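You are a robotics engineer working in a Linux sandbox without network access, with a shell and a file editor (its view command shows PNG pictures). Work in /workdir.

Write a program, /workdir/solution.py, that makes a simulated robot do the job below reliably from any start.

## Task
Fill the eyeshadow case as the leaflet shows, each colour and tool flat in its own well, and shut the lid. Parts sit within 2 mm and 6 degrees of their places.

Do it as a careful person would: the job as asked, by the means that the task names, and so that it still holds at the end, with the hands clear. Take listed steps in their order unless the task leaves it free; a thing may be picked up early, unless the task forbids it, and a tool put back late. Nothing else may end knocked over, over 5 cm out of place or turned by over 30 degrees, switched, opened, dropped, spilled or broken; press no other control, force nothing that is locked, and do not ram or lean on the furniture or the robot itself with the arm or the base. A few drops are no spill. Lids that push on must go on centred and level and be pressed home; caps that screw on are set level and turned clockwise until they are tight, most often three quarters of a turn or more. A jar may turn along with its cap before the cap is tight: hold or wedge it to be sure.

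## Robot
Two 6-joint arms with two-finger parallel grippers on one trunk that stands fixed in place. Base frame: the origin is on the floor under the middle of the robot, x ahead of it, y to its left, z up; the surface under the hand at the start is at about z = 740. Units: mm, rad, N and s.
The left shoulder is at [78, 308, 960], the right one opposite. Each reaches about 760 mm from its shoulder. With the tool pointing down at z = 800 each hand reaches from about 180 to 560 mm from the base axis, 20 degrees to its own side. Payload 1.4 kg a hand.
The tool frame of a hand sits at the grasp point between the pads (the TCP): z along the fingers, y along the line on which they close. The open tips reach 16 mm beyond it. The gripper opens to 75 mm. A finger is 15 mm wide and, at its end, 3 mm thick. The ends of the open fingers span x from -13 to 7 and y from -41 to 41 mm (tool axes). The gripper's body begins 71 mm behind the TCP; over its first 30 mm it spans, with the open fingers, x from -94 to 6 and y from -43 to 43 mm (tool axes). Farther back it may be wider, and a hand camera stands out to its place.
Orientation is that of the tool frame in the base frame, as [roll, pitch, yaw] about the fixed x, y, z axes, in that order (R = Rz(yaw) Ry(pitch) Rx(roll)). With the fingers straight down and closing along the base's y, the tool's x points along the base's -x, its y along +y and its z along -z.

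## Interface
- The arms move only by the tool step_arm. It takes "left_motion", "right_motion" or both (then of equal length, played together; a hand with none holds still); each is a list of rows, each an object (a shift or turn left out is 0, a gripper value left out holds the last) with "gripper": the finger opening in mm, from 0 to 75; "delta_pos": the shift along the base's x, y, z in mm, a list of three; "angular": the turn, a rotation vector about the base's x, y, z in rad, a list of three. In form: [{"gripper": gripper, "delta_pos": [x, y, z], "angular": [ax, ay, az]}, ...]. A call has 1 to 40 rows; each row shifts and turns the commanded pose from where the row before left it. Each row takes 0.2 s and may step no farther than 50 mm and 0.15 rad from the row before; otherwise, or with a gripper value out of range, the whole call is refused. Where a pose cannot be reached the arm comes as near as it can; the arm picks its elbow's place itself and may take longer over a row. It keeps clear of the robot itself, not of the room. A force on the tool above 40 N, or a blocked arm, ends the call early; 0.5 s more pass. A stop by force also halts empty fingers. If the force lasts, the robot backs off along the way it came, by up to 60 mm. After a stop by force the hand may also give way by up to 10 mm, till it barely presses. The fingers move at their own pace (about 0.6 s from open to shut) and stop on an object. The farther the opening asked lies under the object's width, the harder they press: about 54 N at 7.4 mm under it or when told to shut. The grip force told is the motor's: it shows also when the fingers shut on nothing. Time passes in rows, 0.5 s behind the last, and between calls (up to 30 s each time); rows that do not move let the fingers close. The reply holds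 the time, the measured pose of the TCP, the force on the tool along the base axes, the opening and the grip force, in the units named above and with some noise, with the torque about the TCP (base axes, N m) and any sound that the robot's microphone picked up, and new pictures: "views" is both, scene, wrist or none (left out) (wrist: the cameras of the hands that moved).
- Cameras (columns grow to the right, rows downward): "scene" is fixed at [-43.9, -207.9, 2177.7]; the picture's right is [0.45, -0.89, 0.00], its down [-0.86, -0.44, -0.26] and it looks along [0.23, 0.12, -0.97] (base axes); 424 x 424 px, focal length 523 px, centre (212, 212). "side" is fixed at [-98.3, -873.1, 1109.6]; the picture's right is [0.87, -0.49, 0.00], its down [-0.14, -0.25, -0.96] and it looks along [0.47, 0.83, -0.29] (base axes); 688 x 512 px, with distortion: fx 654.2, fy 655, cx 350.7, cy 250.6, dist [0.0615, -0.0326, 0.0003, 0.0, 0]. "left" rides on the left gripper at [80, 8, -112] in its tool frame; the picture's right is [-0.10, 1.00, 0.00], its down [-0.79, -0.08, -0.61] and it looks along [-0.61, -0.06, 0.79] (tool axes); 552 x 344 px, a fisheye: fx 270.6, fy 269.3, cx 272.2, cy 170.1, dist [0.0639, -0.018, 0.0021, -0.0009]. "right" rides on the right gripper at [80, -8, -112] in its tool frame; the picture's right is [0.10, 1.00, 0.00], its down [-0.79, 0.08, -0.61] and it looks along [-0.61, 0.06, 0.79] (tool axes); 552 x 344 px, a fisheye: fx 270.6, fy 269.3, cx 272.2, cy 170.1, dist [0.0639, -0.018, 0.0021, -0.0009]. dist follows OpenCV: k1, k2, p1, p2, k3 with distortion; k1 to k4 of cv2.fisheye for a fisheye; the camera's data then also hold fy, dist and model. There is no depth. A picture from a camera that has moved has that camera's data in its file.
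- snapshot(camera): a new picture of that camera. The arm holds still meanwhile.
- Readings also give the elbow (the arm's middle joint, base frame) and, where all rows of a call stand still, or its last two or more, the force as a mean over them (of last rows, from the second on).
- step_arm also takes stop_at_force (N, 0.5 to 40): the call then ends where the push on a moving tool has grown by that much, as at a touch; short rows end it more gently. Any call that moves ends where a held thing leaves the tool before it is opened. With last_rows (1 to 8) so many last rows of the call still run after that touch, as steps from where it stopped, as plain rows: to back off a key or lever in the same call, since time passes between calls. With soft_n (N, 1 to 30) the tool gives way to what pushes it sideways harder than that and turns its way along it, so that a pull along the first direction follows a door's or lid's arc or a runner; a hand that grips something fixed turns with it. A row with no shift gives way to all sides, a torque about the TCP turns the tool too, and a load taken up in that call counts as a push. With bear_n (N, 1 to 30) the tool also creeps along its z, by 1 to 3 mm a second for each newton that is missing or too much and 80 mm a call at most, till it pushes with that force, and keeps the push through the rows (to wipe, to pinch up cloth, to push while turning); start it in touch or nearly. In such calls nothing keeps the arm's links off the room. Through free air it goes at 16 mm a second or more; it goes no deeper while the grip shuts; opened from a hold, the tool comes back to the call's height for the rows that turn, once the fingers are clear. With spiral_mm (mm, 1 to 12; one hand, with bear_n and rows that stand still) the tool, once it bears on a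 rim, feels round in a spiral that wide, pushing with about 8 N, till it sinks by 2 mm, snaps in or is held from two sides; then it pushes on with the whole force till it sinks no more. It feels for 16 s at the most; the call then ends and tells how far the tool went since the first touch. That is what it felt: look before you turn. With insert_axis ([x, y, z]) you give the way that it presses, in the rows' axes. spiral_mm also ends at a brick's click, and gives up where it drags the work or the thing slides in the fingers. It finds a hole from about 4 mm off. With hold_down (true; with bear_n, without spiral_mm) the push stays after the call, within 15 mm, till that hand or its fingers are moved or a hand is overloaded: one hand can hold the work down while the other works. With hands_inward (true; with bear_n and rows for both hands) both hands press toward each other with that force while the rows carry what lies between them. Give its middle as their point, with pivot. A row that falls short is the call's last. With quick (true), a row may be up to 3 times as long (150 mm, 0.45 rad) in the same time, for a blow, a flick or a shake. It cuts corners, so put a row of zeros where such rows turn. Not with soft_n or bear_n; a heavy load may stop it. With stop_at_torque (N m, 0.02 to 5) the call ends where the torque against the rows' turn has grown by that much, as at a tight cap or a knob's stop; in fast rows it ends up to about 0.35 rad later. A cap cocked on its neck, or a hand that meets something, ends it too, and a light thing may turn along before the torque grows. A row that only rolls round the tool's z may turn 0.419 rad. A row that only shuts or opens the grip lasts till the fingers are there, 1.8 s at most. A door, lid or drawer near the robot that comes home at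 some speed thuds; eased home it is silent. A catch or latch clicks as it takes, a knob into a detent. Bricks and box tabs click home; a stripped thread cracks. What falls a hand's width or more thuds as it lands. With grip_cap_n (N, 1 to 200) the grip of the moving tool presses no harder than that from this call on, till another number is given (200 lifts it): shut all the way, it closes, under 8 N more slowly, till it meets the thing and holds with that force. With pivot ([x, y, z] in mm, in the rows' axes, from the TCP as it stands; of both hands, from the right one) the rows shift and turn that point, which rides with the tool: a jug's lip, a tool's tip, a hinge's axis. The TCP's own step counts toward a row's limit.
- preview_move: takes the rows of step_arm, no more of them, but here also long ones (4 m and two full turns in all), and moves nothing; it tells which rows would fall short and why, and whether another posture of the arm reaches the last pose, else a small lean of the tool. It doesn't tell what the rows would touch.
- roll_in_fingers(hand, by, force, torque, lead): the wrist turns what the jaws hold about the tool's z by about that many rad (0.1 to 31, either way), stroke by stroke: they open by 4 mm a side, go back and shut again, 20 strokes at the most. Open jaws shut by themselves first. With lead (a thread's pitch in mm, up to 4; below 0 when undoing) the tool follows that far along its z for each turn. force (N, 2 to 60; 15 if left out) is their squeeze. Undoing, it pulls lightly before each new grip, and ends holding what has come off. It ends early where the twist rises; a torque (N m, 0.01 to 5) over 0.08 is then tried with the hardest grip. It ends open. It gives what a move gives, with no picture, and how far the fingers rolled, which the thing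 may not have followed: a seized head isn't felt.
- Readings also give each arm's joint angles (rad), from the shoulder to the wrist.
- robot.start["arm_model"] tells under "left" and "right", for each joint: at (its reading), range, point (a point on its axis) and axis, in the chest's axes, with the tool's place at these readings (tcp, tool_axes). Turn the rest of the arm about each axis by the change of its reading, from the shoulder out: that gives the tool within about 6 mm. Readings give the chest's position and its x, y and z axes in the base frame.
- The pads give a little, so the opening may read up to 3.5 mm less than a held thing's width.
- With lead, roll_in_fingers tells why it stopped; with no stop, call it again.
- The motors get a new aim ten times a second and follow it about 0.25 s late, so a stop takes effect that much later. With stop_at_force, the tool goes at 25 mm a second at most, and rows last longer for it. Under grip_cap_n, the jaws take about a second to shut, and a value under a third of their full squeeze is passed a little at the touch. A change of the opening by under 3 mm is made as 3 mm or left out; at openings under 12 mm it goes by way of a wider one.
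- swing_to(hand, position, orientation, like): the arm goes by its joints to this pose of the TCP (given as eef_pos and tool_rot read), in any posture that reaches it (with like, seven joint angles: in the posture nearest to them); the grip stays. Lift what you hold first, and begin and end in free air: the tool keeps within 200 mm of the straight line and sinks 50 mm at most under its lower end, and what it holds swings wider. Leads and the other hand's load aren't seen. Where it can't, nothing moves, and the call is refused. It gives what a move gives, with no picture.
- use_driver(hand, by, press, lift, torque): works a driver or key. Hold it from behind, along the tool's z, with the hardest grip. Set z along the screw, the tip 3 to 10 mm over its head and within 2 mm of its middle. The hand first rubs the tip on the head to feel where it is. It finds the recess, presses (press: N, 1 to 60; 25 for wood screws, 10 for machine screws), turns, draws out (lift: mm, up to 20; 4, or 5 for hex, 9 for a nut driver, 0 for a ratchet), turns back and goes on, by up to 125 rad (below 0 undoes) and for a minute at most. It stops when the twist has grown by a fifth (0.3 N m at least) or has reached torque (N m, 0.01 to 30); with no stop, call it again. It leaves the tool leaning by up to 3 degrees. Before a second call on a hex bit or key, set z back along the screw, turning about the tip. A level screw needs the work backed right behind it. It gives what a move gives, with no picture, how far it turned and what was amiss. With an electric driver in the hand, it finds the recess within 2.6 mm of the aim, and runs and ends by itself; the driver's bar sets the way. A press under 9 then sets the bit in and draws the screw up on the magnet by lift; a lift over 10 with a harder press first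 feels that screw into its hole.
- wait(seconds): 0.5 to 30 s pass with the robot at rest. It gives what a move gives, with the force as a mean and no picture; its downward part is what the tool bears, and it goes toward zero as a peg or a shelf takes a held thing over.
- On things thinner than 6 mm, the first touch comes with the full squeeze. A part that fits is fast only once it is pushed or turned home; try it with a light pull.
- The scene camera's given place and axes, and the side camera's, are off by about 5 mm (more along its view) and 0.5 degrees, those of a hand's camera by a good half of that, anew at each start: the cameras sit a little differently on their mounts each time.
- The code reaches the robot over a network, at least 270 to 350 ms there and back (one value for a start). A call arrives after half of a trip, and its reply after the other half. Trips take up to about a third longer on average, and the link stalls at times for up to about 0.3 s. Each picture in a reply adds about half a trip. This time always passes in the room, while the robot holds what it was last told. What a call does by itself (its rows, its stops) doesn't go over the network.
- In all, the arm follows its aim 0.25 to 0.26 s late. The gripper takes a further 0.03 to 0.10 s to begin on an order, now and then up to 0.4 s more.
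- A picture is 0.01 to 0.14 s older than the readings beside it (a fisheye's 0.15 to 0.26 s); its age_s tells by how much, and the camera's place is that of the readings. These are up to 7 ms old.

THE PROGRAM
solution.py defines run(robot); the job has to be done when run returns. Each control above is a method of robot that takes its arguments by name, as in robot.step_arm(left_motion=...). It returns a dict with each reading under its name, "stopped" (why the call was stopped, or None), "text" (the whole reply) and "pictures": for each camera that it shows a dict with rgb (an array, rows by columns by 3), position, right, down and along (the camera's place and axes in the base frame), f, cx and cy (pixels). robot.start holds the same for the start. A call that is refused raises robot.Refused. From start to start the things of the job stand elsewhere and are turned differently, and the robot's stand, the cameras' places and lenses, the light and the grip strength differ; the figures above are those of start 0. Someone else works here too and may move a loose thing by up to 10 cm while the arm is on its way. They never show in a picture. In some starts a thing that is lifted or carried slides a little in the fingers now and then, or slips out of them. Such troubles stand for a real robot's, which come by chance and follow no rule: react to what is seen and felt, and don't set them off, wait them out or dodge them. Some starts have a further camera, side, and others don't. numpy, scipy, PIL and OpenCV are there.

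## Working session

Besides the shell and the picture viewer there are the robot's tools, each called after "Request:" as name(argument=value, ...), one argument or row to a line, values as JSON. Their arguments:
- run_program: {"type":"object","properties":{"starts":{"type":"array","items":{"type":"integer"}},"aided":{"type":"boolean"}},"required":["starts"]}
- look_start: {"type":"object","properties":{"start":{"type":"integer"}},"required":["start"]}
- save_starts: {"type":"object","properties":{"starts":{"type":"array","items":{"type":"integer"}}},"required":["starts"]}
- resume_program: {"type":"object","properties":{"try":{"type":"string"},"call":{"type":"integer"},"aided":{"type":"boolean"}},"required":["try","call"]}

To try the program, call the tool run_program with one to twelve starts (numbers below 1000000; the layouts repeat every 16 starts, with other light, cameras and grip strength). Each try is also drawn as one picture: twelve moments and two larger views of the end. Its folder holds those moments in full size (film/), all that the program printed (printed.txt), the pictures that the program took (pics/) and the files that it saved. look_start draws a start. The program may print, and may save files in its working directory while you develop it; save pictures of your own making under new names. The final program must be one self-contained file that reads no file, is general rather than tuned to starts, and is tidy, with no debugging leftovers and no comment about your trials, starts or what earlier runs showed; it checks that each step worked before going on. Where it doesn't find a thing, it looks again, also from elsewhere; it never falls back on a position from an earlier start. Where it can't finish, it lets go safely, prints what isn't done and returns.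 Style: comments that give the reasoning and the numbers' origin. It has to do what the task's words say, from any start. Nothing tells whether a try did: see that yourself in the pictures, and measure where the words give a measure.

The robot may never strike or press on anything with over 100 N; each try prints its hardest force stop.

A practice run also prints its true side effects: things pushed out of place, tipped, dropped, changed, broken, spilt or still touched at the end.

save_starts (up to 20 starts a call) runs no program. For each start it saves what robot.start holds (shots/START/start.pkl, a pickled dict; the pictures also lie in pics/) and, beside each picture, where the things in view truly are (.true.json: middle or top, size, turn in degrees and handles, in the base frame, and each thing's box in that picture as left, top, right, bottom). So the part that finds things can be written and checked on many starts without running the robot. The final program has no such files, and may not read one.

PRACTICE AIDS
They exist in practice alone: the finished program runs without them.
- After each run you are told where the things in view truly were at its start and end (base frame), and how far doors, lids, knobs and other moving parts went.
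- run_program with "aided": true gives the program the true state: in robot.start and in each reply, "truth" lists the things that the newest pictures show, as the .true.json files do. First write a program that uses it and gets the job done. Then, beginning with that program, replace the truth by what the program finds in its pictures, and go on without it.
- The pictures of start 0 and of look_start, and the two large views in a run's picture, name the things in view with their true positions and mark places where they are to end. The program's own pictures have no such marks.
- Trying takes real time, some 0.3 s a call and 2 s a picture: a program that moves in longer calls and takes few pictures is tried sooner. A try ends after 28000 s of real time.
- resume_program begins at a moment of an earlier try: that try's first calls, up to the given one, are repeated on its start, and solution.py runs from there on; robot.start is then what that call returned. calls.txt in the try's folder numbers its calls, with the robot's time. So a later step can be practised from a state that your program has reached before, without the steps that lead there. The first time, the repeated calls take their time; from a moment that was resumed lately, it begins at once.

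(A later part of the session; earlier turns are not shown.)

```bash
cd /workdir; cat dev/p3_arm.py dev/p4_pans.py
```

```text
# ---------------------------------------------------------------- an arm and its camera

class Arm:
    """An arm's readings and what has been learnt of where it truly is.

    The unknowns, with their likely size: the case's place and yaw as this arm sees it, the zero errors of five
    joints (the swivel's is part of the case's place), the sag of three, and the camera's shift and turn on its
    mount. Angles are in 0.01 rad, so that all are of one order.
    """
    SPREAD = np.array([15, 15, 4, 5] + [2, 2, 4, 4, 4] + [1, 1, 1] + [2.5] * 3 + [0.4] * 3)
    PLAY = np.array([2.5, 0, 0, 0, 1.5, 1.5]) * 1e-3
    FRICTION = np.array([7, 16, 15, 13, 9, 9]) * 1e-3
    # The readings give the camera's place only roughly rounded; this is their mean (place, turn in degrees).
    MOUNT = {"left": ([80.1, 7.9, -112.8], [-28.43, -31.38, 91.77]),
             "right": ([80.0, -7.9, -112.9], [-30.56, -27.72, 81.10])}

    def __init__(self, name, start):
        self.name, self.side = name, 1 if name == "left" else -1
        self.chain = Chain(start["arm_model"][name], np.array(start["chest position"]), np.array(start["chest axes"]))
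        self.origin, self.yaw = np.zeros(3), 0.0
        self.errors = np.zeros(len(self.SPREAD))
        self.learnt = self.errors.copy()
        self.board = np.full(3, 128.0)
        self.lag = np.array([-self.FRICTION, self.FRICTION])
        self.motors = None
        self.read(start)
        self.command, self.opening = self.chain.forward(self.q), min(self.width, 75.0)
        self.adrift = True  # the robot's own idea of the command may differ by some millimetres
        self.refused = []  # postures that the robot would not take

    def read(self, reply):
        R = Rotation.from_euler("xyz", reply[self.name + "_tool_rot"]).as_matrix()
        motors = self.chain.inverse(np.array(reply[self.name + "_eef_pos"], float), R)[0]
        # A link stays behind until its motor has crossed the play.
        self.q = motors if self.motors is None else np.clip(self.q, motors - self.PLAY, motors + self.PLAY)
        self.motors = motors
        self.width, self.squeeze = float(reply[self.name + "_grip_width"]), float(reply[self.name + "_grip_force"])

    def bend(self, q, errors):
        """True less read joint angles: the zero errors, and sag that grows with each link's lever."""
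        links = np.cumsum(((q - self.chain.at) * self.chain.sense + self.chain.zero)[1:4])
        levers = np.cumsum((np.sin(links) * [0.5, 0.5, 0.5])[::-1])[::-1]
        return 0.01 * np.r_[0, errors[4:7] + errors[9:12] * levers, errors[7:9]]

    def pose(self, q=None, errors=None):
        """The tool's true place and axes."""
        q, errors = self.q if q is None else q, self.errors if errors is None else errors
        p, R = self.chain.forward(q + self.bend(q, errors))
        back = turn([0, 0, -self.yaw - 0.01 * errors[3]])
        return back @ (p - self.origin - errors[:3]), back @ R

    def joints(self, p, R):
        """The readings at which the tool has this pose, and the reach to spare there."""
        forth = turn([0, 0, self.yaw + 0.01 * self.errors[3]])
        q, spare = self.chain.inverse(forth @ p + self.origin + self.errors[:3], forth @ R)
        return q - self.bend(q - self.bend(q, self.errors), self.errors), spare

    def mount(self, errors=None):
        errors = self.errors if errors is None else errors
        place, turned = self.MOUNT[self.name]
        return place + errors[12:15], turn(0.01 * errors[15:18]) @ turn(rad(turned))

    def camera(self, q, errors=None):
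        (p, R), (place, axes) = self.pose(q, errors), self.mount(errors)
        return p + R @ place, R @ axes

    def view(self, picture):
        """A picture just taken, with its camera's true place and the gripper masked."""
        view = View(picture)
        view.q, view.width = self.q.copy(), self.width
        self.place(view)
        board = board_colour(view)
        view.board = self.board = self.board if board is None else board
        return view

    def place(self, view, margin=3):
        view.p, view.R = self.camera(view.q)
        view.hidden[:] = 0
        shapes = [np.array([[7, y, z] for y in (-48, 0, 48) for z in (-100, -57)])]
        for side in (-1, 1):
            inner, outer, rear, knee, heel, pad = finger_corners(view.width, side)
            down = np.array([0, side * 7, -18])
            shapes += [[inner, outer, rear, knee, (rear + pad) / 2],
                       [knee, (rear + pad) / 2, pad, pad + [-20, 0, -22], heel, heel + down, heel + [0, 0, -50]]]
        for shape in shapes:
            uv = view.pixel(np.array(shape), *self.mount())
            cv2.fillConvexPoly(view.hidden, cv2.convexHull(np.round(uv).astype(np.int32)), 1)
        view.hidden = cv2.dilate(view.hidden, np.ones((2 * margin + 1,) * 2, np.uint8))

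    def calibrate(self, case_views, finger_views, reaches):
        """Fit the unknowns to the case's outline and to the fingers' own; gives the misfit on the case in px."""
        for reach in reaches:
            fingers, cases = [], []
            for view in finger_views:
                view.p, view.R = self.mount()
                view.hidden[:] = 0
                fingers.append((view, *find_steps(view, finger_outline(view.width), min(reach, 3))))
            for view in case_views:
                self.place(view)
                cases.append((view, *find_steps(view, case_outline(view.p), reach)))

            def misfit(errors):
                # The joints' play blurs the case's evidence, the fingers' is sharp: it is weighted fourfold.
                mount = self.mount(errors)
                return np.concatenate(
                    [((v.pixel(X, *self.camera(v.q, errors)) - uv) * n).sum(1) for v, X, uv, n in cases]
                    + [4 * ((v.pixel(X, *mount) - uv) * n).sum(1) for v, X, uv, n in fingers])

            self.errors = solve(misfit, self.errors, self.SPREAD, 4.0, max(1.5, reach / 4), rounds=1)
        return np.median(np.abs(misfit(self.errors)[:sum(len(c[1]) for c in cases)])) if cases else 0.0

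    def trim(self, view, empty):
        """Fit the case's place, and the arm's last errors, to the edges of the case and of these wells in one picture.

        Gives the view relative to the case, or None if the case is not about there.
        """
        spread = np.array([3, 3, 1.5, 0.8, 0.15, 0.15, 0.2, 0.2, 0.2])

        def state(x):
            return case.p + np.r_[x[:2], 0], case.R @ turn(0.01 * x[2] * UP), self.learnt + np.r_[0, 0, x[3], 0, x[4:], np.zeros(9)]

        def eye(x):
            at, axes, errors = state(x)
            p, R = self.camera(view.q, errors)
            return (p - at) @ axes, axes.T @ R

        near, x = copy.copy(view), np.zeros(len(spread))
        for reach in (12, 6, 3, 2.5):
            near.p, near.R = eye(x)
            edge = np.concatenate([case_outline(near.p)] + [well_outline(near.p, name) for name in empty if reach < 4])
            X, uv, n = find_steps(near, edge, reach)
            x = solve(lambda x: ((near.pixel(X, *eye(x)) - uv) * n).sum(1), x, spread, 1.0, max(0.5, reach / 6), rounds=1)
        near.p, near.R = eye(x)
        support = (np.abs(((near.pixel(X) - uv) * n).sum(1)) < 1).sum() / max(near.shows(near.pixel(edge[:, 0]), 6).sum(), 30)
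        LOG('trim', x, support) #DEV
        if support < 0.35:
            return None
        case.p, case.R, self.errors = state(x)
        view.p, view.R = self.camera(view.q)
        return near

    def base(self):
        return turn([0, 0, -self.yaw - 0.01 * self.errors[3]]) @ (self.chain.base - self.origin - self.errors[:3])

    def bearing(self, p):
        return np.arctan2(*(p - self.base())[1::-1])

    def effort(self, p, R):
        """How awkward a pose is: infinite out of reach, growing near the ends of the reach and of the joints."""
        q, spare = self.joints(p, R)
        room = np.minimum(q - self.chain.range[:, 0], self.chain.range[:, 1] - q).min()
        if spare < 2 or room < 0.06 or any(np.abs(q - bad).max() < 0.1 for bad in self.refused):
            return np.inf
        return (max(0, 1 - spare / 30) ** 2 * 3 + max(0, 1 - room / 0.4) ** 2 * 3 + 0.15 * q[5] ** 2
                + (np.arccos(np.clip(-R[2, 2], -1, 1)) / 0.6) ** 2)

    def nearest(self, p, R):
        """Joints for a pose, drawn in toward the base as far as the reach demands."""
        for _ in range(4):
            q, spare = self.joints(p, R)
            if spare >= 1.5:
                break
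            p = p - (2 - spare) * 1.1 * heading(self.bearing(p))
        return np.clip(q, self.chain.range[:, 0] + 0.03, self.chain.range[:, 1] - 0.03)

    def lead(self, change, share=1.0):
        """How far beyond a goal the aim must lie for friction to let each joint get there."""
        return share * np.where(change > 0, self.lag[1] + self.PLAY, self.lag[0] - self.PLAY) * np.tanh(np.abs(change) / 0.002)

    def rows(self, aims, opening):
        """Pairs of a row of step_arm and the pose that it commands, along these aims and within a row's limits.

        The robot drops steps of a small fraction of a millimetre, so these are saved up for a later row.
        """
        low = self.chain.range[:, 0] + [0.02, 0.02, 0.06, 0.02, 0.02, 0.02]
        last, (at, axes), pairs = self.aim, self.command, []
        for goal in np.clip(aims, low, self.chain.range[:, 1] - 0.02):
            p, R = self.chain.forward(goal)
            count = max(np.linalg.norm(p - at) / 47, np.linalg.norm(turn_of(R @ axes.T)) / 0.14)
            for last in np.linspace(last, goal, 2 if count <= 1 else int(1.5 * count) + 2)[1:]:
                p, R = self.chain.forward(last)
                shift, turned = (p - at).round(1), turn_of(R @ axes.T).round(3)
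                shift, turned = shift * (np.abs(shift).max() > 0.25), turned * (np.abs(turned).max() > 0.0015)
                at, axes = at + shift, turn(turned) @ axes
                pairs.append(({"delta_pos": shift.tolist(), "angular": turned.tolist(), "gripper": opening}, (at, axes)))
        return pairs

    @property
    def aim(self):
        return self.chain.inverse(*self.command)[0]

    def paced(self, corners, speed):
        """Aims along a polygon in joint space, starting and ending gently; `speed` is the top one in mm a row."""
        fine = np.concatenate([np.linspace(a, b, 8, endpoint=False) for a, b in zip([self.aim, *corners], corners)] + [corners[-1:]])
        poses = [self.chain.forward(q) for q in fine]
        steps = [max(np.linalg.norm(b[0] - a[0]) / speed, np.linalg.norm(turn_of(b[1] @ a[1].T)) / min(0.13, speed / 150), 1e-6)
                 for a, b in zip(poses, poses[1:])]
        way = np.r_[0, np.cumsum(steps)]
        count = int(np.ceil(way[-1] + min(3, 2 * np.sqrt(way[-1]))))
        pace = np.minimum(np.minimum(np.arange(count), np.arange(count)[::-1]) + 0.5, 3)
        marks = np.cumsum(pace) / pace.sum() * way[-1]
        return np.array([np.interp(marks, way, joint) for joint in fine.T]).T

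    def find_fingers(self, view):
        """Slide the mount till the fingers' outline lies on that in the picture, then fit it."""
        edge, best = finger_outline(view.width), (-np.inf, None)
        for dx in np.arange(-9, 9.1, 1.5):
            for dy in np.arange(-8, 8.1):
                self.errors[12:14] = dx, dy
                view.p, view.R = self.mount()
                uv, n = across(view, edge)
                contrast = view.sample(view.grey, uv + 2 * n) - view.sample(view.grey, uv - 2 * n)
                best = max(best, (np.minimum(contrast, 40).sum(), (dx, dy)))
        self.errors[12:14] = best[1]
        self.calibrate([], [view], (3, 3))

    def find_case(self, view, span):
        """Shift and turn the case till its outline has dark inside and light outside."""
        self.place(view, 6)
        outline = [(cv2.GaussianBlur(view.grey, (0, 0), 2), case_outline(view.p)[::2])]
        shift, yaw, _ = match(view, outline, around(0, span, 4), around(0, span, 4), around(0, span / 400, 0.02), 5)
        self.errors[:3] += turn([0, 0, self.yaw + 0.01 * self.errors[3]]) @ shift
        self.errors[3] += 100 * yaw


# ---------------------------------------------------------------- finding pans

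# Brightness, and two colour differences that count double: the metal round the powder has every brightness.
OPPONENT = np.array([[1, 1, 1], [3, -3, 0], [1.7, 1.7, -3.4]], np.float32).T / 3


def board_colour(view):
    """The grey board's colour in this picture, against which all others are taken; None if it is not in sight."""
    x, y = np.meshgrid(np.arange(-100, 215, 12.0), np.arange(-330, 335, 12.0))
    X = np.stack([x.ravel(), y.ravel(), np.full(x.size, BOARD_Z)], 1)
    X = X[(np.abs(case.local(X)[:, 1]) > CASE[1] + 12) | (case.local(X)[:, 0] < -CASE[0] - 8)]
    uv = view.pixel(X)
    seen = view.shows(uv, 8) & (unit(X - view.p)[:, 2] < -0.4)
    return np.median(view.sample(view.rgb, uv[seen]), axis=0) if seen.sum() > 20 else None


def patches(view):
    """Outlines of evenly coloured, convex patches that could be a pan's face."""
    smooth = cv2.GaussianBlur(np.sqrt(view.rgb + 8), (0, 0), 1.0) @ OPPONENT
    slope = np.sqrt((cv2.Sobel(smooth, -1, 1, 0) ** 2 + cv2.Sobel(smooth, -1, 0, 1) ** 2).sum(2))
    found = []
    for level in np.percentile(slope, 35) * np.array([9, 5.5, 3.6, 2.6, 2.0]):
        even = cv2.morphologyEx(((slope < level) & (view.hidden == 0)).astype(np.uint8), cv2.MORPH_OPEN, np.ones((3, 3)))
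        _, labels, stats, middles = cv2.connectedComponentsWithStats(even, connectivity=4)
        spots = view.on_level(middles, BOARD_Z)
        mm = np.linalg.norm(spots - view.p, axis=1) / view.f[0]
        area = stats[:, 4] * mm ** 2
        for k in np.nonzero((stats[:, 4] > 25) & (area > 60) & (area < 2000) & (mm < 2))[0]:
            x, y, w, h, count = stats[k]
            hull = cv2.convexHull(np.argwhere(labels[y:y + h, x:x + w] == k)[:, ::-1].astype(np.int32))[:, 0] + [x, y]
            if count > 0.85 * cv2.contourArea(hull) and all(np.linalg.norm(middles[k] - m) > 2.5 for m, _ in found):
                # The slope at an edge is some two pixels wide.
                ring = 2.2 * np.array([heading(a)[:2] for a in np.arange(12) * np.pi / 6])
                found.append((middles[k], cv2.convexHull((hull[:, None] + ring).reshape(-1, 2).astype(np.float32))[:, 0]))
    return [hull for _, hull in found]


def poses_of(view, uv, shape):
    """The poses in which a face of this shape has the outline's middle and second moments."""
    rays = view.ray(uv)
    axis = unit(rays.mean(0))
    right = unit(np.cross(view.R[:, 1], axis))
    frame = np.c_[right, np.cross(axis, right), axis]
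    flat = 1000 * rays @ frame[:, :2] / (rays @ axis)[:, None]
    m = cv2.moments(flat.astype(np.float32))
    middle = np.array([m["m10"], m["m01"]]) / m["m00"]
    sizes, axes = np.linalg.eigh(np.array([[m["mu20"], m["mu11"]], [m["mu11"], m["mu02"]]]) / m["m00"])
    root = axes * np.sqrt(np.maximum(sizes, 1e-3)) @ axes.T
    # Stretched to equal moments a rectangle is a square, whose sides show its turn.
    angle = rad(cv2.minAreaRect(((flat - middle) @ np.linalg.inv(root)).astype(np.float32))[2])
    for spin in (0.0,) if shape.round else (angle, angle + np.pi / 2):
        A = root @ turn([0, 0, spin])[:2, :2] / shape.moments
        _, s, vt = np.linalg.svd(A)
        for sign in (-1, 1):
            long, short = (frame @ np.vstack([A / s[0], sign * np.sqrt(1 - (s[1] / s[0]) ** 2) * vt[1]])).T
            yield view.p + frame @ np.r_[middle, 1000] / s[0], np.c_[long, -short, np.cross(short, long)]


class Sight:
    """Where a face's outline runs in one picture: going outward, the first clear step away from its colour.

    Blur moves that step inward by some 0.2 mm, more or less so with colour and lens: `grow` is this likely error.
    """
    grow = -0.2

    def __init__(self, view, shape, p, R, reach):
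        self.view, self.edge = view, shape.edge
        inner = view.pixel(p + np.concatenate([shape.edge[::2, 0] * 0.3, shape.edge[:, 0] * 0.62]) @ R.T)
        inner = view.sample(view.rgb, inner[view.shows(inner, 1)])
        uv, n = across(view, placed(self.edge, p, R))
        seen = view.shows(uv - n * reach, 2) & view.shows(uv + n * 2, 2)
        self.index, self.uv, self.n = np.zeros(0, int), uv[:0], n[:0]
        self.shown, self.colour, self.rim = seen.mean(), np.ones(3), 0.0
        if len(inner) < 12 or seen.sum() < 8:
            return
        self.colour = np.median(inner, axis=0)
        s, rgb = profiles(view, view.rgb, uv[seen], n[seen], reach)
        change = ndi.gaussian_filter1d((rgb - self.colour) @ OPPONENT, 2.0, axis=1)
        offset, good = self.steps(s, change)
        self.index, self.uv, self.n = np.nonzero(seen)[0][good], (uv[seen] + n[seen] * offset[:, None])[good], n[seen][good]
        if good.any():
            self.rim = np.median(np.where(np.abs(s - offset[:, None]) < 1.2, change[..., 0], -np.inf).max(1)[good])

    def steps(self, s, change):
        slope = 4 * np.gradient(np.linalg.norm(change, axis=2), axis=1)
        least = np.maximum(0.4 * slope.max(1, keepdims=True), 2.5)
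        top = (slope >= least) & (slope >= np.roll(slope, -1, 1)) & (slope >= np.roll(slope, 1, 1))
        first = top[:, 2:].argmax(1) + 2
        offset, height = peaks(s, np.where(np.arange(len(s)) <= first[:, None] + 1, slope, 0))
        return offset, height >= least[:, 0]

    def misfit(self, p, R, grow, shift=0.0):
        edge = self.edge[self.index]
        return ((self.view.pixel(p + (edge[:, 0] + grow * edge[:, 2]) @ R.T) + shift - self.uv) * self.n).sum(1)


class RimSight(Sight):
    """Against the dark case, the outer edge of the bright rim is the plainer one: the steepest fall in brightness."""
    grow = 0.6

    def steps(self, s, change):
        offset, fall = peaks(s, -4 * np.gradient(change[..., 0], axis=1))
        return offset, fall > 4


class ToolSight(Sight):
    """Where a handle's outline runs in one picture: the steepest fall of its tinge."""
    grow = 0.0

    def __init__(self, view, shape, p, R, reach):
        self.view, self.edge = view, shape.outline((view.p - p) @ R)
        uv, n = across(view, placed(self.edge, p, R))
        seen = view.shows(uv - n * 2, 2) & view.shows(uv + n * 2, 2)
        s, tinge = profiles(view, shape.tinge(view), uv, n, reach)
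        offset, fall = peaks(s, -4 * ndi.gaussian_filter1d(tinge, 2.5, axis=1, order=1))
        good = seen & (fall > 0.05)
        self.index, self.uv, self.n, self.shown = np.nonzero(good)[0], (uv + n * offset[:, None])[good], n[good], seen.mean()


class Fit:
    """The pose of a face that best explains some sights, held near (p, R) within `spread` (mm and 0.01 rad).

    Each outline may be too large or small by `give` mm, and each earlier picture shifted by `sway` pixels.
    """

    def __init__(self, shape, sights, p, R, spread, floor=None, give=0.3, sway=1.2):
        count = len(sights)

        def pose(x):
            return p + x[:3], R @ turn(0.01 * x[3:6])

        def misfit(x):
            at, axes = pose(x)
            shifts = np.r_[x[6 + count:], 0, 0].reshape(-1, 2)
            out = [s.misfit(at, axes, s.grow + grow, shift) for s, grow, shift in zip(sights, x[6:], shifts)]
            if floor is not None:
                out.append(np.full(25, 0.2 * (shape.hull(at, axes)[:, 2].min() - floor)))
            return np.concatenate(out)

        spread = np.r_[spread, np.full(count, give), np.full(2 * count - 2, sway)]
        if shape.tool:
            spread[3] = 0.01  # a turn about its own axis does not show
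        x = solve(misfit, np.zeros(len(spread)), spread, 0.7, 0.5, rounds=3)
        self.shape, self.sights, (self.p, self.R), self.grow = shape, sights, pose(x), sights[-1].grow + x[5 + count]
        r = misfit(x)
        found = sum(len(s.index) for s in sights)
        shown = sum(s.shown * len(s.edge) for s in sights)
        self.support = (np.abs(r[:found]) < (1.2 if shape.tool else 0.7)).sum() / max(shown, 1)
        self.cost = 0.5 * np.log1p((r / 0.5) ** 2).sum() + 0.8 * (shown - found) + ((x / spread) ** 2).sum()
        self.tilt = np.arccos(np.clip(self.R[2, 2], -1, 1))


FREE = np.array([30, 30, 30, 50, 50, 50])
FLAT = np.array([30, 30, 1.0, 1.0, 1.0, 50])


def levelled(R):
    return turn([0, 0, np.arctan2(R[1, 0], R[0, 0])])


def rest(shape, sights, p, R):
    """The likeliest way in which a pan near this pose rests: flat on a surface, or leaning with its foot on one."""
    eye, fits = sights[-1].view.p, []
    for floor in (TABLE_Z, BOARD_Z, 0.0, WELL_Z, WELL_Z + HEIGHT) + (REST_Z,) * shape.tool:
        for axes, spread in ((levelled(R), FLAT), (R, FREE)):
            flat = spread is FLAT
            rise = -shape.hull(np.zeros(3), axes)[:, 2].min()
            scale = (floor + rise - eye[2]) / (p[2] - eye[2])
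            at = eye + (p - eye) * scale
            hull = shape.hull(at, axes)
            foot = at if flat else hull[hull[:, 2].argmin()]
            surface = 0.0 if floor > BOARD_Z else floor
            borne = outside(at, *RESTS) < 0 if floor == REST_Z else ground(foot, -4) <= surface <= ground(foot, 4)
            if borne and floor in (0.0, WELL_Z) and (flat or floor == WELL_Z):
                borne = case.sinks(hull if flat else foot) == (floor == WELL_Z)
            if abs(scale - 1) > 0.17 or not borne or (flat and R[2, 2] < 0.9):
                continue
            fit = Fit(shape, sights, at, axes, spread, None if flat else floor)
            hull = shape.hull(fit.p, fit.R)
            # Nothing reaches into the board, and a pan can only lean where there is an edge to lean on.
            fit.cost += max(0, (np.minimum(ground(hull, -2), BOARD_Z) - hull[:, 2]).max() - 1.5) ** 2
            # It seldom lies on top of others, or on the board among the rests.
            fit.cost += 6 * (floor > 0) + 4 * (shape.tool and floor == BOARD_Z and outside(at, *RESTS) < 0)
            if not flat:
                propped = floor > BOARD_Z or (ground(hull, 3).max() > floor and fit.tilt > 0.2)
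                fit.cost += 3 if propped or fit.tilt > 1.35 else 9
            fit.floor, fit.flat = floor, flat
            fits.append(fit)
    return min(fits, key=lambda f: f.cost, default=None)


def name_of(shape, colour, tilt=0.0):
    """The name that fits a colour best, and how badly. Shade changes the brightness much, the hue little."""
    names = {**{n: c for n, c in COLOUR.items() if SHAPE[n] is shape}, **OTHERS}
    known, colour = np.array(list(names.values())), np.maximum(colour, 0.01)
    shade = np.log(colour.sum() / known.sum(1))
    hue = np.log((colour / np.exp(shade)[:, None] + 0.2) / (known + 0.2))
    misfit = np.hypot(np.linalg.norm(hue, axis=1) / 0.05, (shade + 0.2 * tilt) / (0.16 + 0.08 * tilt))
    return list(names)[misfit.argmin()], misfit.min()


def named(fit):
    sight = fit.sights[-1]
    if fit.shape.tool:
        fit.name = next(name for name in TOOLS if TOOLS[name] is fit.shape)
        fit.doubt = 8 * (1 - fit.support) + np.linalg.norm(fit.p - sight.view.p) / 200
        return fit
    fit.name, fit.doubt = name_of(fit.shape, sight.colour / sight.view.board, fit.tilt)
    if fit.name in ("black", "well"):
        fit.name = "black" if sight.rim > 0.08 * sight.view.board.mean() and fit.grow < sight.grow + 0.9 else "well"
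    fit.doubt += 8 * (1 - fit.support) + np.linalg.norm(fit.p - sight.view.p) / 200
    return fit


def follow(view, shape, p, R, reaches=(3.5, 2.5), spread=FREE, give=0.4, floor=None, dark=False):
    """The thing near a guessed pose, by whichever kind of outline is the cleaner; None if it is not there."""
    fits = []
    dark = dark or case.distance(view.on_level(view.pixel(p), 0.0)) < 10
    for kind in (ToolSight,) if shape.tool else (Sight, RimSight) if dark else (Sight,):
        at, axes = p, R
        for reach in reaches:
            fit = Fit(shape, [kind(view, shape, at, axes, reach)], p, R, spread, floor, give)
            at, axes = fit.p, fit.R
            if fit.support < 0.4:
                break
        fits += [fit] * int(fit.support > 0.7)
    return min(fits, key=lambda fit: fit.cost, default=None)


def find_pans(view, near=None, radius=0.0):
    """All faces in a picture, or those round a place, each as the list of its possible poses, best first."""
    found = []
    for uv in patches(view):
        spot = view.on_level(uv.mean(0), BOARD_Z)
        away = np.linalg.norm(spot - view.p)
        if near is not None and np.linalg.norm((spot - near)[:2]) > radius + 20 or view.p[2] < 0.3 * away:
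            continue
        fits = []
        colour = np.median(view.sample(view.rgb, (uv + uv.mean(0)) / 2), axis=0) / view.board
        for shape in (ROUND, DEEP):
            if min(name_of(shape, colour, tilt)[1] for tilt in (0, 1.2)) > 6:
                continue
            for p, R in poses_of(view, uv, shape):
                if abs(np.linalg.norm(p - view.p) / away - 1) < 0.3 and R[2, 2] > -0.3 and unit(view.p - p) @ R[:, 2] > 0.22:
                    fit = follow(view, shape, p, R, give=0.01)
                    if fit and fit.sights[0].shown > 0.6:
                        fits.append(rest(shape, fit.sights, fit.p, fit.R))
        fits = [named(f) for f in fits if f and f.support > 0.7 and unit(view.p - f.p) @ f.R[:, 2] > 0.22]
        fits = sorted((f for f in fits if f.name != "well" and f.doubt < 8), key=lambda f: f.cost / len(f.shape.edge))
        if fits:
            found.append([f for f in fits if f.shape is fits[0].shape])
    found.sort(key=lambda fits: fits[0].cost)
    return [f for k, f in enumerate(found) if all(np.linalg.norm(f[0].p - g[0].p) > 9 for g in found[:k])]


def find_tools(view):
    """The tools in a picture: streaks of a handle's tinge and size, with something that stands out beyond one end."""
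    found = []
    for shape in TOOLS.values():
        tinge = cv2.morphologyEx(shape.tinge(view), cv2.MORPH_CLOSE, np.ones((5, 5)))
        fits = []
        for level in (0.42, 0.58, 0.74):
            _, labels, stats, _ = cv2.connectedComponentsWithStats(((tinge > level) & (view.hidden == 0)).astype(np.uint8))
            for k in np.nonzero((stats[:, 4] > 150) & (stats[:, 4] < 6000))[0]:
                X = view.on_level(np.argwhere(labels == k)[:, ::-1], 0.0)
                along = np.linalg.svd(X - X.mean(0), full_matrices=False)[2][0]
                low, high = np.percentile(X @ along, [1, 99])
                scale = np.ptp(shape.stations) / (high - low + 1)
                if not 0.8 < scale < 1.25 or not 1.2 < (X @ np.cross(UP, along)).std() < 4.5:
                    continue
                middle = X.mean(0) + along * ((low + high) / 2 - X.mean(0) @ along)
                middle = view.p + (middle - view.p) * min(scale, 1.15)
                ways = []
                for way in (along, -along):
                    p = middle - way * shape.stations[[0, -1]].mean()
                    beyond = p + np.arange(26, 35, 2.0)[:, None, None] * way + np.array([[0], [-7], [7]]) * np.cross(UP, way)
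                    shade = np.log(np.maximum(view.sample(view.rgb, view.pixel(beyond)), 0) / view.board + 0.2)
                    ways.append((np.linalg.norm((shade[:, 1:] - shade[:, :1]) @ OPPONENT, axis=2).min(1).mean(), p, way))
                (butt, _, _), (tip, p, way) = sorted(ways, key=lambda w: w[0])
                fit = follow(view, shape, p + UP * HEIGHT / 2, np.c_[way, np.cross(UP, way), UP], (5, 3, 2.5), FREE * [1, 1, 1, 1, 0.1, 1], 0.2)
                fit = fit and fit.sights[0].shown > 0.93 and rest(shape, fit.sights, fit.p, fit.R)
                if fit and fit.support > 0.7 and tip > 0.1:
                    fits.append(named(fit))
                    fit.doubt += 4 * butt / tip
        found += [[min(fits, key=lambda f: f.doubt)]] if fits else []
    return found
```

```bash
cd /workdir; cat dev/p5_room.py dev/p6_move.py dev/p7_plan.py
```

```text
# ---------------------------------------------------------------- what the hands must keep off

TIP = 16.0
HINGE, LID_LENGTH, LID_OPEN = np.array([83.0, 0, 4.0]), 160.0, rad(150)


def finger_points(width):
    """Points on the fingers, in the tool frame: the tips, the slanting rear edge, the front edge and the back."""
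    one = [[x, y, TIP] for x in (6.2, 1, -4.3) for y in (0, 2.8)]
    one += [[-9, 0, 10], [-14, 0, 4], [-14, 4.5, 4], [-29, 0, -13], [-29, 7.5, -13], [-54, 2, -40], [-54, 19, -40]]
    one += [[6.2, 0, 6], [6.2, 4.5, 6], [6.3, 0, -13], [6.3, 7.5, -13], [6.4, 14, -30], [6.5, 21, -45]]
    return np.concatenate([(np.array(one) + [0, width / 2, 0]) * [1, side, 1] for side in (-1, 1)])


def body_points(width):
    """Points on the gripper's body, its motor and the camera on its stalk."""
    half = max(43, width / 2 + 28)
    points = [[x, y, z] for x in (8, -43, -94) for y in (-half, 0, half) for z in (-65, -100)]
    points += [[-44 + x, y, z] for x, y in ((45, 0), (-45, 0), (0, 45), (0, -45)) for z in (-150, -210)]
    return np.array(points + [[80 + x, y, -112 + z] for x, z in ((-16, 10), (10, 18), (20, -8)) for y in (-22, 22)])


class Room:
    """The fixed things round the case, and the loose ones as last seen."""

    def __init__(self, leaflet, bases):
        self.leaflet, self.bases = leaflet, np.array(bases)
        self.loose, self.filled = [], []
        self.lid_open = True

    def fixed(self, X):
        """Distance of points from leaflet, tool rests, tray, lid and the robot itself."""
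        x, y, z = np.moveaxis(X, -1, 0)
        u, v, w = np.moveaxis((X - self.leaflet[0] - UP * TABLE_Z) @ turn([0, 0, self.leaflet[1]]), -1, 0)
        # The arms stand on a plate that begins 63 mm under their swivels and juts 110 mm ahead of them.
        ahead = (X - self.bases[0]) @ np.cross(unit(self.bases[0] - self.bases[1]), UP)
        parts = [np.maximum.reduce([w * np.cos(LEAN) - u * np.sin(LEAN), np.abs(v) - LEAFLET[0] / 2, w - LEAFLET[1]]),
                 np.maximum.reduce([outside(X, *RESTS), 14 - np.abs(y - RESTS[:, 1].mean()), z - 1]),
                 np.maximum.reduce([y + 368, 85 - x, z - 25]),
                 np.maximum(ahead - 110, z - self.bases[0, 2] + 63)]
        parts += [np.hypot(x - b[0], y - b[1]) - 72 for b in self.bases]
        if self.lid_open:
            X = case.local(X)
            above = (X - HINGE) @ [-np.sin(LID_OPEN), 0, -np.cos(LID_OPEN)]
            parts.append(np.maximum(outside(X, np.array([HINGE[0], -CASE[1]]), np.array([232, CASE[1]])), above - 3))
        return np.minimum.reduce(parts)

    def gap(self, X, but=None):
        """Distance of points from everything but the ground and the thing at the place `but`."""
        gap = self.fixed(X)
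        middle = X.reshape(-1, 3).mean(0)
        span = np.linalg.norm(X - middle, axis=-1).max()
        for shape, p, R in [(f.shape, f.p, f.R) for f in self.loose] + [(SHAPE[name], *case.seat(name)) for name in self.filled]:
            if np.linalg.norm(p - middle) < span + 45 and (but is None or np.linalg.norm(p - but) > 14):
                gap = np.minimum(gap, shape.distance(X, p, R))
        return gap

    def crowding(self, p, R, width, but=None, low=False):
        """A cost for how near a hand comes to things; infinite where it would touch. `low`: the tips work on the ground."""
        fingers, body = (p + points @ R.T for points in (finger_points(width), body_points(width)))
        X = np.concatenate([fingers, body])
        gap = np.minimum(self.gap(X, but), X[:, 2] - ground(X, 3) + np.r_[np.full(len(fingers), 99.0 * low), np.zeros(len(body))])
        tight = min(gap[:len(fingers)].min() + 2, gap[len(fingers):].min() - 2)
        return np.inf if tight < 0 else 6 * max(0, 1 - tight / 9) ** 2


# ---------------------------------------------------------------- moving

class Stuck(Exception):
    """A step cannot be done from where things are."""


class Mover:
    """The two arms, moved one at a time while the other waits at its side of the table."""

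    def __init__(self, robot):
        self.robot = robot
        self.arms = [Arm(name, robot.start) for name in HANDS]
        self.room, self.busy, self.reply = None, None, robot.start

    def note_reply(self, reply):
        self.reply = reply
        for arm in self.arms:
            arm.read(reply)

    def send(self, arm, aims=(), still=0, opening=None, learn=0.25, **options):
        """Run the arm through these aims, then `still` rows with a new opening if given. False if it ended early."""
        before = arm.q
        pairs = arm.rows(aims, arm.opening) if len(aims) else []
        arm.opening = arm.opening if opening is None else float(np.clip(opening, 0, 75))
        pairs += [({"gripper": arm.opening}, pairs[-1][1] if pairs else arm.command)] * still
        for k in range(0, len(pairs), 40):
            self.note_reply(self.robot.step_arm(**{arm.name + "_motion": [row for row, _ in pairs[k:k + 40]]}, **options))
            # After a stop, or a row that fell short, the robot counts the next shift from about where the tool is.
            if self.reply["stopped"] or "out of reach" in self.reply["text"]:
                LOG('STOPPED', self.reply["stopped"], arm.name, arm.pose()[0], arm.pose()[1][:, 2], np.degrees(arm.q).round()) #DEV
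                arm.command, arm.adrift = arm.chain.forward(arm.motors), True
                return False
            arm.command = pairs[k:k + 40][-1][1]
        # A joint that has just moved trails its aim by its friction.
        lag = arm.aim - arm.motors
        for k, way in enumerate((-1, 1)):
            fresh = (way * (arm.q - before) > 0.004) & (not arm.adrift) & (way * lag > 0.1 * arm.FRICTION) & (way * lag < 2.2 * arm.FRICTION)
            arm.lag[k] += learn * fresh * (lag - arm.lag[k])
        return True

    def anchor(self, arm):
        """In free air: give the command as a whole pose, so that the robot and the program agree on it again."""
        p, R = arm.command
        try:
            self.note_reply(self.robot.swing_to(hand=arm.name, position=p.tolist(), like=self.reply[arm.name + "_joint angles"],
                                                orientation=Rotation.from_matrix(R).as_euler("xyz").tolist()))
            arm.adrift = bool(self.reply["stopped"])
        except self.robot.Refused as why:
            LOG('anchor refused', why) #DEV
            pass

    def look(self, arm):
        """The view of a hand's camera. A picture is older than its readings, so the arm has to have stood still."""
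        for _ in range(4):
            before = arm.pose()[0]
            self.send(arm, still=1, learn=0, views="wrist")
            if arm.name in self.reply["pictures"] and np.linalg.norm(arm.pose()[0] - before) < 1.0:
                break
            LOG('not still', arm.pose()[0] - before) #DEV
        pictures = self.reply["pictures"] or self.robot.snapshot(camera=arm.name)["pictures"]
        return arm.view(pictures[arm.name])

    def grip(self, arm, opening):
        """Move the fingers alone. Their jolt shakes the joints toward the aim, so the aim is first set where they are."""
        self.send(arm, [arm.motors] * 2, still=2, opening=opening, learn=0)

    def glide(self, arm, p, R, speed=12):
        """One short move, with allowance for friction."""
        goal = arm.nearest(p, R)
        return self.send(arm, arm.paced([goal + arm.lead(goal - arm.q, 0.8)], speed), still=1)

    def settle(self, arm, p, R, beyond=0.0):
        """Come down on a pose from 7 mm over it, and go on for `beyond` mm.

        A joint that starts from rest jumps by a millimetre or two, but one that has run for a while trails its
        aim steadily. So each joint backs off and comes in from a known side, those not needed for sinking first.
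        """
        goal = arm.nearest(p, R)
        down = arm.nearest(p - UP, R) - goal
        sinking = np.abs(down) > 0.0008
        way = np.where(sinking, np.sign(down), [1, 1, -1, 1, 1, 1])
        start = goal - way * np.maximum(7 * np.abs(down), 0.006 + 2 * arm.PLAY)
        ahead, behind = arm.lead(way), arm.lead(-way)
        first = start + np.where((arm.q - start) * way < -0.002, ahead, behind)
        count = max(2, int(np.linalg.norm(arm.pose()[0] - p) / 6))
        aims = [*np.linspace(arm.aim, first, count + 1)[1:], first]
        aims += [start + (goal - start) * np.where(sinking, k / 4, min(k / 2.5, 1)) + ahead for k in (0.3, 1, 2, 3, 4)]
        aims += [goal + ahead + down * sinking * depth for depth in np.linspace(0, beyond, int(np.ceil(beyond / 1.8)) + 1)[1:]]
        if self.send(arm, aims, still=1, learn=0):
            lag = arm.aim - arm.motors
            clean = (way * lag > 0) & (way * lag < 2.5 * arm.FRICTION) & (beyond == 0)
            for k, sense in enumerate((-1, 1)):
                arm.lag[k] += 0.5 * (clean & (way == sense)) * (lag - arm.lag[k])
            LOG('  settle', (arm.pose()[0] - p) @ turn([0, 0, arm.bearing(p)]), (goal - arm.q) * 1e3, (lag * 1e3).round(), sinking * way) #DEV
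        return arm.pose()[0] - p

    def route(self, arm, p, R):
        """Joint poses that lead to a pose, as low as is clear: what slips out on the way should not fall far."""
        (here, axes), goal, width = arm.pose(), arm.nearest(p, R), max(arm.width, arm.opening)
        points = np.concatenate([finger_points(width), body_points(width)])
        best = (-np.inf, None)
        for height in (-99, 33, 39, 48, 62, 90, 130, 170):
            for front in (False, True):
                ends = [(at + UP * max(0, height - at[2]), a) for at, a in ((here, axes), (p, R))]
                poses = ends[:1] + [(np.r_[min(at[0], 20), at[1:]], a) for at, a in ends if front and at[0] > 20] + ends[1:]
                corners = [arm.q] + [arm.nearest(*pose) for pose in poses] + [goal]
                way = [arm.pose(q) for a, b in zip(corners[1:-2], corners[2:-1]) for q in np.linspace(a, b, 14)]
                X = np.array([at + points @ a.T for at, a in way])
                gap = np.minimum(self.room.gap(X), X[..., 2] - ground(X, 5)).min(1)
                # The arm strays some 10 mm from a fast path; a held pan hangs 5 mm below the tips.
                spare = gap.min() - min(16, max(gap[0], 6) - 1, max(gap[-1], 6) - 1) if height < 0 else gap.min() - 16
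                if spare >= 0 and (height > 0 or gap.min() > 14 or np.linalg.norm(p - here) < 25):
                    return corners[1:]
                if gap.min() > best[0] + 2 and height > 0:
                    best = (gap.min(), corners[1:])
        LOG('tight route', best[0]) #DEV
        return best[1]

    def travel(self, arm, p, R, opening=None):
        if self.busy not in (None, arm):
            self.park(self.busy)
        self.busy = arm
        if opening is not None:
            arm.opening = float(opening)
        corners = self.route(arm, p, R)
        last = next((c for c in corners[-2::-1] if np.abs(c - corners[-1]).max() > 0.01), arm.q)
        # Coming down, the soft arm is late anyway; the allowance for friction is kept small.
        corners[-1] = corners[-1] + arm.lead(corners[-1] - last, 0.6)
        arrived = self.send(arm, arm.paced(corners, 42), still=1)
        if arrived and arm.adrift:
            self.anchor(arm)
        elif not arrived and not self.reply["stopped"]:
            arm.refused.append(corners[-1])
        return arrived

    def park(self, arm):
        q = arm.chain.inverse(arm.chain.base * [1, 1, 0] + [170, 190 * arm.side, 930], tool_axes(0.84 * arm.side))[0]
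        self.send(arm, arm.paced(self.route(arm, *arm.pose(q)) if self.room else [q], 45))
        self.busy = None

    def look_at(self, arm, target, distance=175, facing=(), unlike=(), opening=None):
        """A picture of a place. The camera should see the sides `facing`, and not from the directions `unlike`."""
        place, _ = arm.mount()
        width = arm.opening if opening is None else opening
        options = []
        for yaw in arm.bearing(target) + rad([0, -30, 30, -60, 60, -90, 90, -110, 110]):
            for pitch in rad([0, 15, 30, 42, -18, -36]):
                R = tool_axes(yaw, pitch)
                # The picture is free of the fingers up to 29 degrees from the tool's axis, and wide to the sides.
                for aside in (0, -0.5, 0.5):
                    sight = R @ unit([-0.33, aside, 1])
                    for far in (1, 1.25, 1.6, 2.1):
                        p = target - sight * distance * far - R @ place
                        cost = 3 * (far - 1) + abs(aside) + 0.2 * abs(wrap(yaw - arm.bearing(target)))
                        cost += sum(12 * max(0, 0.75 + sight @ n) for n in facing)
                        cost += sum(14 * max(0, 0.5 - np.linalg.norm(sight - unit(target - eye))) for eye in unlike)
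                        options += [(cost, p, R)] * int(22 < p[2] < 260)
        best = (np.inf,)
        for cost, p, R in sorted(options, key=lambda option: option[0]):
            if cost > best[0]:
                break
            cost += 0.5 * arm.effort(p, R)
            if cost < best[0]:
                best = min(best, (cost + 2 * self.room.crowding(p - 10 * UP, R, width), p, R), key=lambda option: option[0])
        if best[0] == np.inf:
            raise Stuck("there is no clear place to look from")
        self.travel(arm, *best[1:], opening)
        return self.look(arm)


# ---------------------------------------------------------------- choosing grips and places

def axes_from(y, z):
    return np.c_[np.cross(y, z), y, z]


class Grip:
    """A tool pose (p, R) that takes a thing at the pose `found`, and the thing's width and pose in the fingers."""

    def __init__(self, arm, shape, found, p, R, width, cost, kind):
        self.arm, self.shape, self.found, self.p, self.R = arm, shape, found, p, R
        self.width, self.cost, self.kind = width, cost, kind
        self.hold(*found, p, R)

    def hold(self, at, axes, p, R):
        self.at, self.axes = (at - p) @ R, R.T @ axes

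    def tool(self, at, axes):
        """The tool's pose when the thing has this one."""
        R = axes @ self.axes.T
        return at - R @ self.at, R

    def thing(self):
        """The thing's pose now."""
        p, R = self.arm.pose()
        return p + R @ self.at, R @ self.axes


def bite(fit, at, normal, R, width):
    """Where the tool, turned so, gets the most of a thing's side between its pads: the place, and a cost."""
    middle = at - normal * HEIGHT / 2
    down = unit(-UP + R[2, 1] * R[:, 1])
    points = np.concatenate([finger_points(width), finger_points(width + fit.shape.slack)]) @ R.T
    starts = middle - R @ [1, 0, TIP] + np.arange(-7, 7.1)[:, None] * np.cross(down, R[:, 1])
    X = starts[:, None] + points
    sunk = fit.floor == WELL_Z
    deepest = np.minimum((X[..., 2] - ground(X, 2) - (0.3 if sunk else 2.0)).min(1) / -down[2], 4)
    if fit.flat:
        deepest = np.minimum(deepest, ((X - at) @ normal).min(1) + HEIGHT - fit.shape.bare)
    places = starts + deepest[:, None] * down
    x, _, z = np.moveaxis((middle + np.arange(-4, 4.1)[:, None] * normal - places[:, None]) @ R, -1, 0)
    # How far points up the thing's side lie within the pad, whose rear edge slants by 48 degrees.
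    depth = np.minimum.reduce([TIP - z, 6.2 - x, 0.74 * (x + 4.3) + 0.67 * (TIP - z)])
    held = np.clip(0.4 + depth / 3, 0, 1).sum(1) - 0.01 * np.abs(x[:, 4] - 1)
    if fit.shape.tool and not sunk:
        held -= 2 * np.maximum(2.3 - depth[:, 4], 0)
    best = held.argmax()
    return places[best], np.inf if held[best] < 1.8 else 0.8 * max(0, 5.5 - held[best]) ** 2


def grips(room, arm, fit):
    """All ways for an arm to take a thing by two opposite sides."""
    shape = fit.shape
    if shape.tool:
        # A round handle can be taken with any lean about its axis.
        frames = [fit.R @ turn([lean, 0, 0]) for lean in rad([0, 9, -9, 17, -17, 24, -24, 30, -30, 36, -36])]
        sides = [(axes, way * axes[:, 1], HEIGHT, way) for axes in frames for way in (-1, 1)]
        pitches = [0, 12, 24, 35, -12, -24]
    else:
        spin = arm.bearing(fit.p) - np.arctan2(fit.R[1, 0], fit.R[0, 0]) if shape.round and fit.flat else 0.0
        count = 24 if shape.round else 4
        sides = [(fit.R, fit.R @ heading(spin + 2 * np.pi * k / count), 2 * shape.half[k % 2], 0 if shape.round else k)
                 for k in range(count)]
        pitches = [0, 7, 14, 21, 27, 33, 38, 43, 47, 50, -10, -20, -30, -38] if fit.flat else np.arange(-135, 136, 15)
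    for axes, y, width, kind in sides:
        at = fit.p + (axes[:, 2] - fit.R[:, 2]) * HEIGHT / 2
        for pitch in pitches:
            R = axes_from(y, turn(-y * rad(pitch)) @ -axes[:, 2])
            if R[2, 2] > -0.5 or abs(y[2]) > 0.6 or arm.effort(at - R[:, 2] * TIP - 8 * heading(arm.bearing(at)), R) == np.inf:
                continue
            p, cost = bite(fit, at, axes[:, 2], R, width)
            cost += arm.effort(p, R)
            if cost < np.inf:
                cost += room.crowding(p, R, width + shape.slack, fit.p, low=True)
            if cost < np.inf:
                yield Grip(arm, shape, (at, axes), p, R, width, cost, (kind, pitch))


def lowest(shape, at, axes, z):
    """The place `at`, raised or lowered till the thing's lowest point is at height z."""
    return at + UP * (z - shape.hull(at, axes)[:, 2].min())


def entries(room, grip, name):
    """Ways to hold a thing level in its well, best first: (cost, its axes there)."""
    shape, arm, (seat, square) = grip.shape, grip.arm, case.seat(name)
    if shape.round:
        facing = np.arctan2(*(grip.axes.T @ [0, 1, 0])[1::-1]) - np.pi / 2
        turns = [turn(UP * (arm.bearing(seat) + spin - facing)) for spin in rad([0, -20, 20, -45, 45, -70, 70, -90, 90])]
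    else:
        turns = [square] if shape.tool else [square, square @ turn(UP * np.pi)]
    found = []
    for axes in turns:
        p, R = grip.tool(seat, axes)
        cost = arm.effort(p, R)
        if cost < np.inf:
            found.append((cost + room.crowding(p, R, grip.width + 8, seat, low=True), axes))
    return sorted((f for f in found if f[0] < np.inf), key=lambda f: f[0])


def resting_places(room, arms, goal, fit):
    """Free spots on the board for a thing, and their cost by how well one arm reaches both them and the goal."""
    x, y = np.meshgrid(np.arange(-82, 171, 21.0), np.arange(-315, 316, 21.0))
    X = np.stack([x.ravel(), y.ravel(), np.full(x.size, BOARD_Z + HEIGHT)], 1)
    size = fit.shape.half[0] if fit.shape.round else np.linalg.norm(fit.shape.half)
    gap = np.minimum.reduce([room.gap(X, fit.p), case.distance(X), 10 - outside(X, *BOARD)]) - size
    far = np.min([np.maximum(np.linalg.norm((X - a.base())[:, :2], axis=1), np.linalg.norm((goal - a.base())[:2])) for a in arms], 0)
    cost = (np.maximum(far - 470, 0) / 70) ** 2 + np.linalg.norm(X - fit.p, axis=1) / 300 + 3 * np.maximum(0, 1 - gap / 35) ** 2
    return X[gap > 12], cost[gap > 12]


def landings(fit):
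    """The tilts of a thing's seen side at which it may be let go, each with a cost.

    Up to 45 degrees it falls flat. A pan that lies face down cannot be turned that far in one go, since the hand
    only swings through some 90 degrees over the board; it is first stood on its rim, where it has 18 degrees' grace.
    """
    flat = [(tilt, (tilt / 20) ** 2) for tilt in ([0] if fit.flat and fit.name != "metal" else [0, 15, -15, 30, -30, 45, -45])]
    if fit.name != "metal":
        return flat
    upright = [(way * tilt, 5 + ((tilt - 90) / 7) ** 2) for way in (-1, 1) for tilt in (80, 85, 90)]
    return [(180 + tilt, cost) for tilt, cost in flat] + (upright if fit.tilt < 1.3 else [])


def lay_downs(room, grip, spots, tilts):
    """Ways to set a held thing down on the board with one of these tilts, best first: (cost, its place, its axes)."""
    arm, shape, found = grip.arm, grip.shape, []
    places, costs = spots
    reach = np.linalg.norm((places - arm.base())[:, :2], axis=1)
    normal = grip.axes[:, 2]
    for tilt, extra in tilts:
        # The thing's normal lies in the plane of the pads; the tool's pitch sets its tilt.
        pitch = wrap(np.arctan2(normal[0], -normal[2]) + rad(tilt))
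        if not rad(-48) < pitch < rad(54):
            continue
        middle = 380 + 160 * np.sin(pitch)
        for k in np.argsort(costs + (np.maximum(np.abs(reach - middle) - 100, 0) / 50) ** 2)[:4]:
            for yaw in arm.bearing(places[k]) + rad([0, -45, 45, -90, 90]):
                axes = tool_axes(yaw, pitch) @ grip.axes
                at = lowest(shape, places[k], axes, BOARD_Z)
                p, R = grip.tool(at, axes)
                drop = max(0, BOARD_Z + 0.5 - (p + finger_points(grip.width) @ R.T)[:, 2].min())
                cost = costs[k] + 0.5 * arm.effort(p, R) + 0.3 * drop + extra
                if cost < min(f[0] for f in found + [(np.inf,)]):
                    found.append((cost + room.crowding(p + drop * UP, R, grip.width + 12, at, low=True), at + drop * UP, axes))
    return sorted((f for f in found if f[0] < np.inf), key=lambda f: f[0])


STRADDLE = 46.0  # the opening round the lid's side, which is 8 mm deep with its skirt


def straddle(arm, angle, radius, ahead):
    """A tool pose with a finger on either face of the lid, coming in over the lid's side edge.

    The fingers point inward, `ahead`, and the more down the lower the lid is, so that the hand stays off the board.
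    They roll only three quarters as far as the lid turns, which keeps the wrist within its range.
    """
    share = angle / LID_OPEN
    z = unit([ahead + 0.2 * share, -arm.side, 0.55 * share - 0.95])
    rolled = np.pi / 2 + 0.75 * (angle - np.pi / 2)
    across_lid = arm.side * np.array([np.sin(rolled), 0, np.cos(rolled)])
    R = axes_from(unit(np.cross(np.cross(z, across_lid), z)) * -1, z)
    # Both tips are 18 mm or more inside the edge, and the lid's plane runs midway between the fingers' ends.
    inset = 18 + abs(R[1, 1]) * STRADDLE / 2
    p = HINGE + radius * np.array([-np.cos(angle), 0, np.sin(angle)]) + [0, arm.side * (CASE[1] - inset / 2), 0]
    return case.pose(p + z * (inset / 2 / abs(z[1]) - TIP), R)
```

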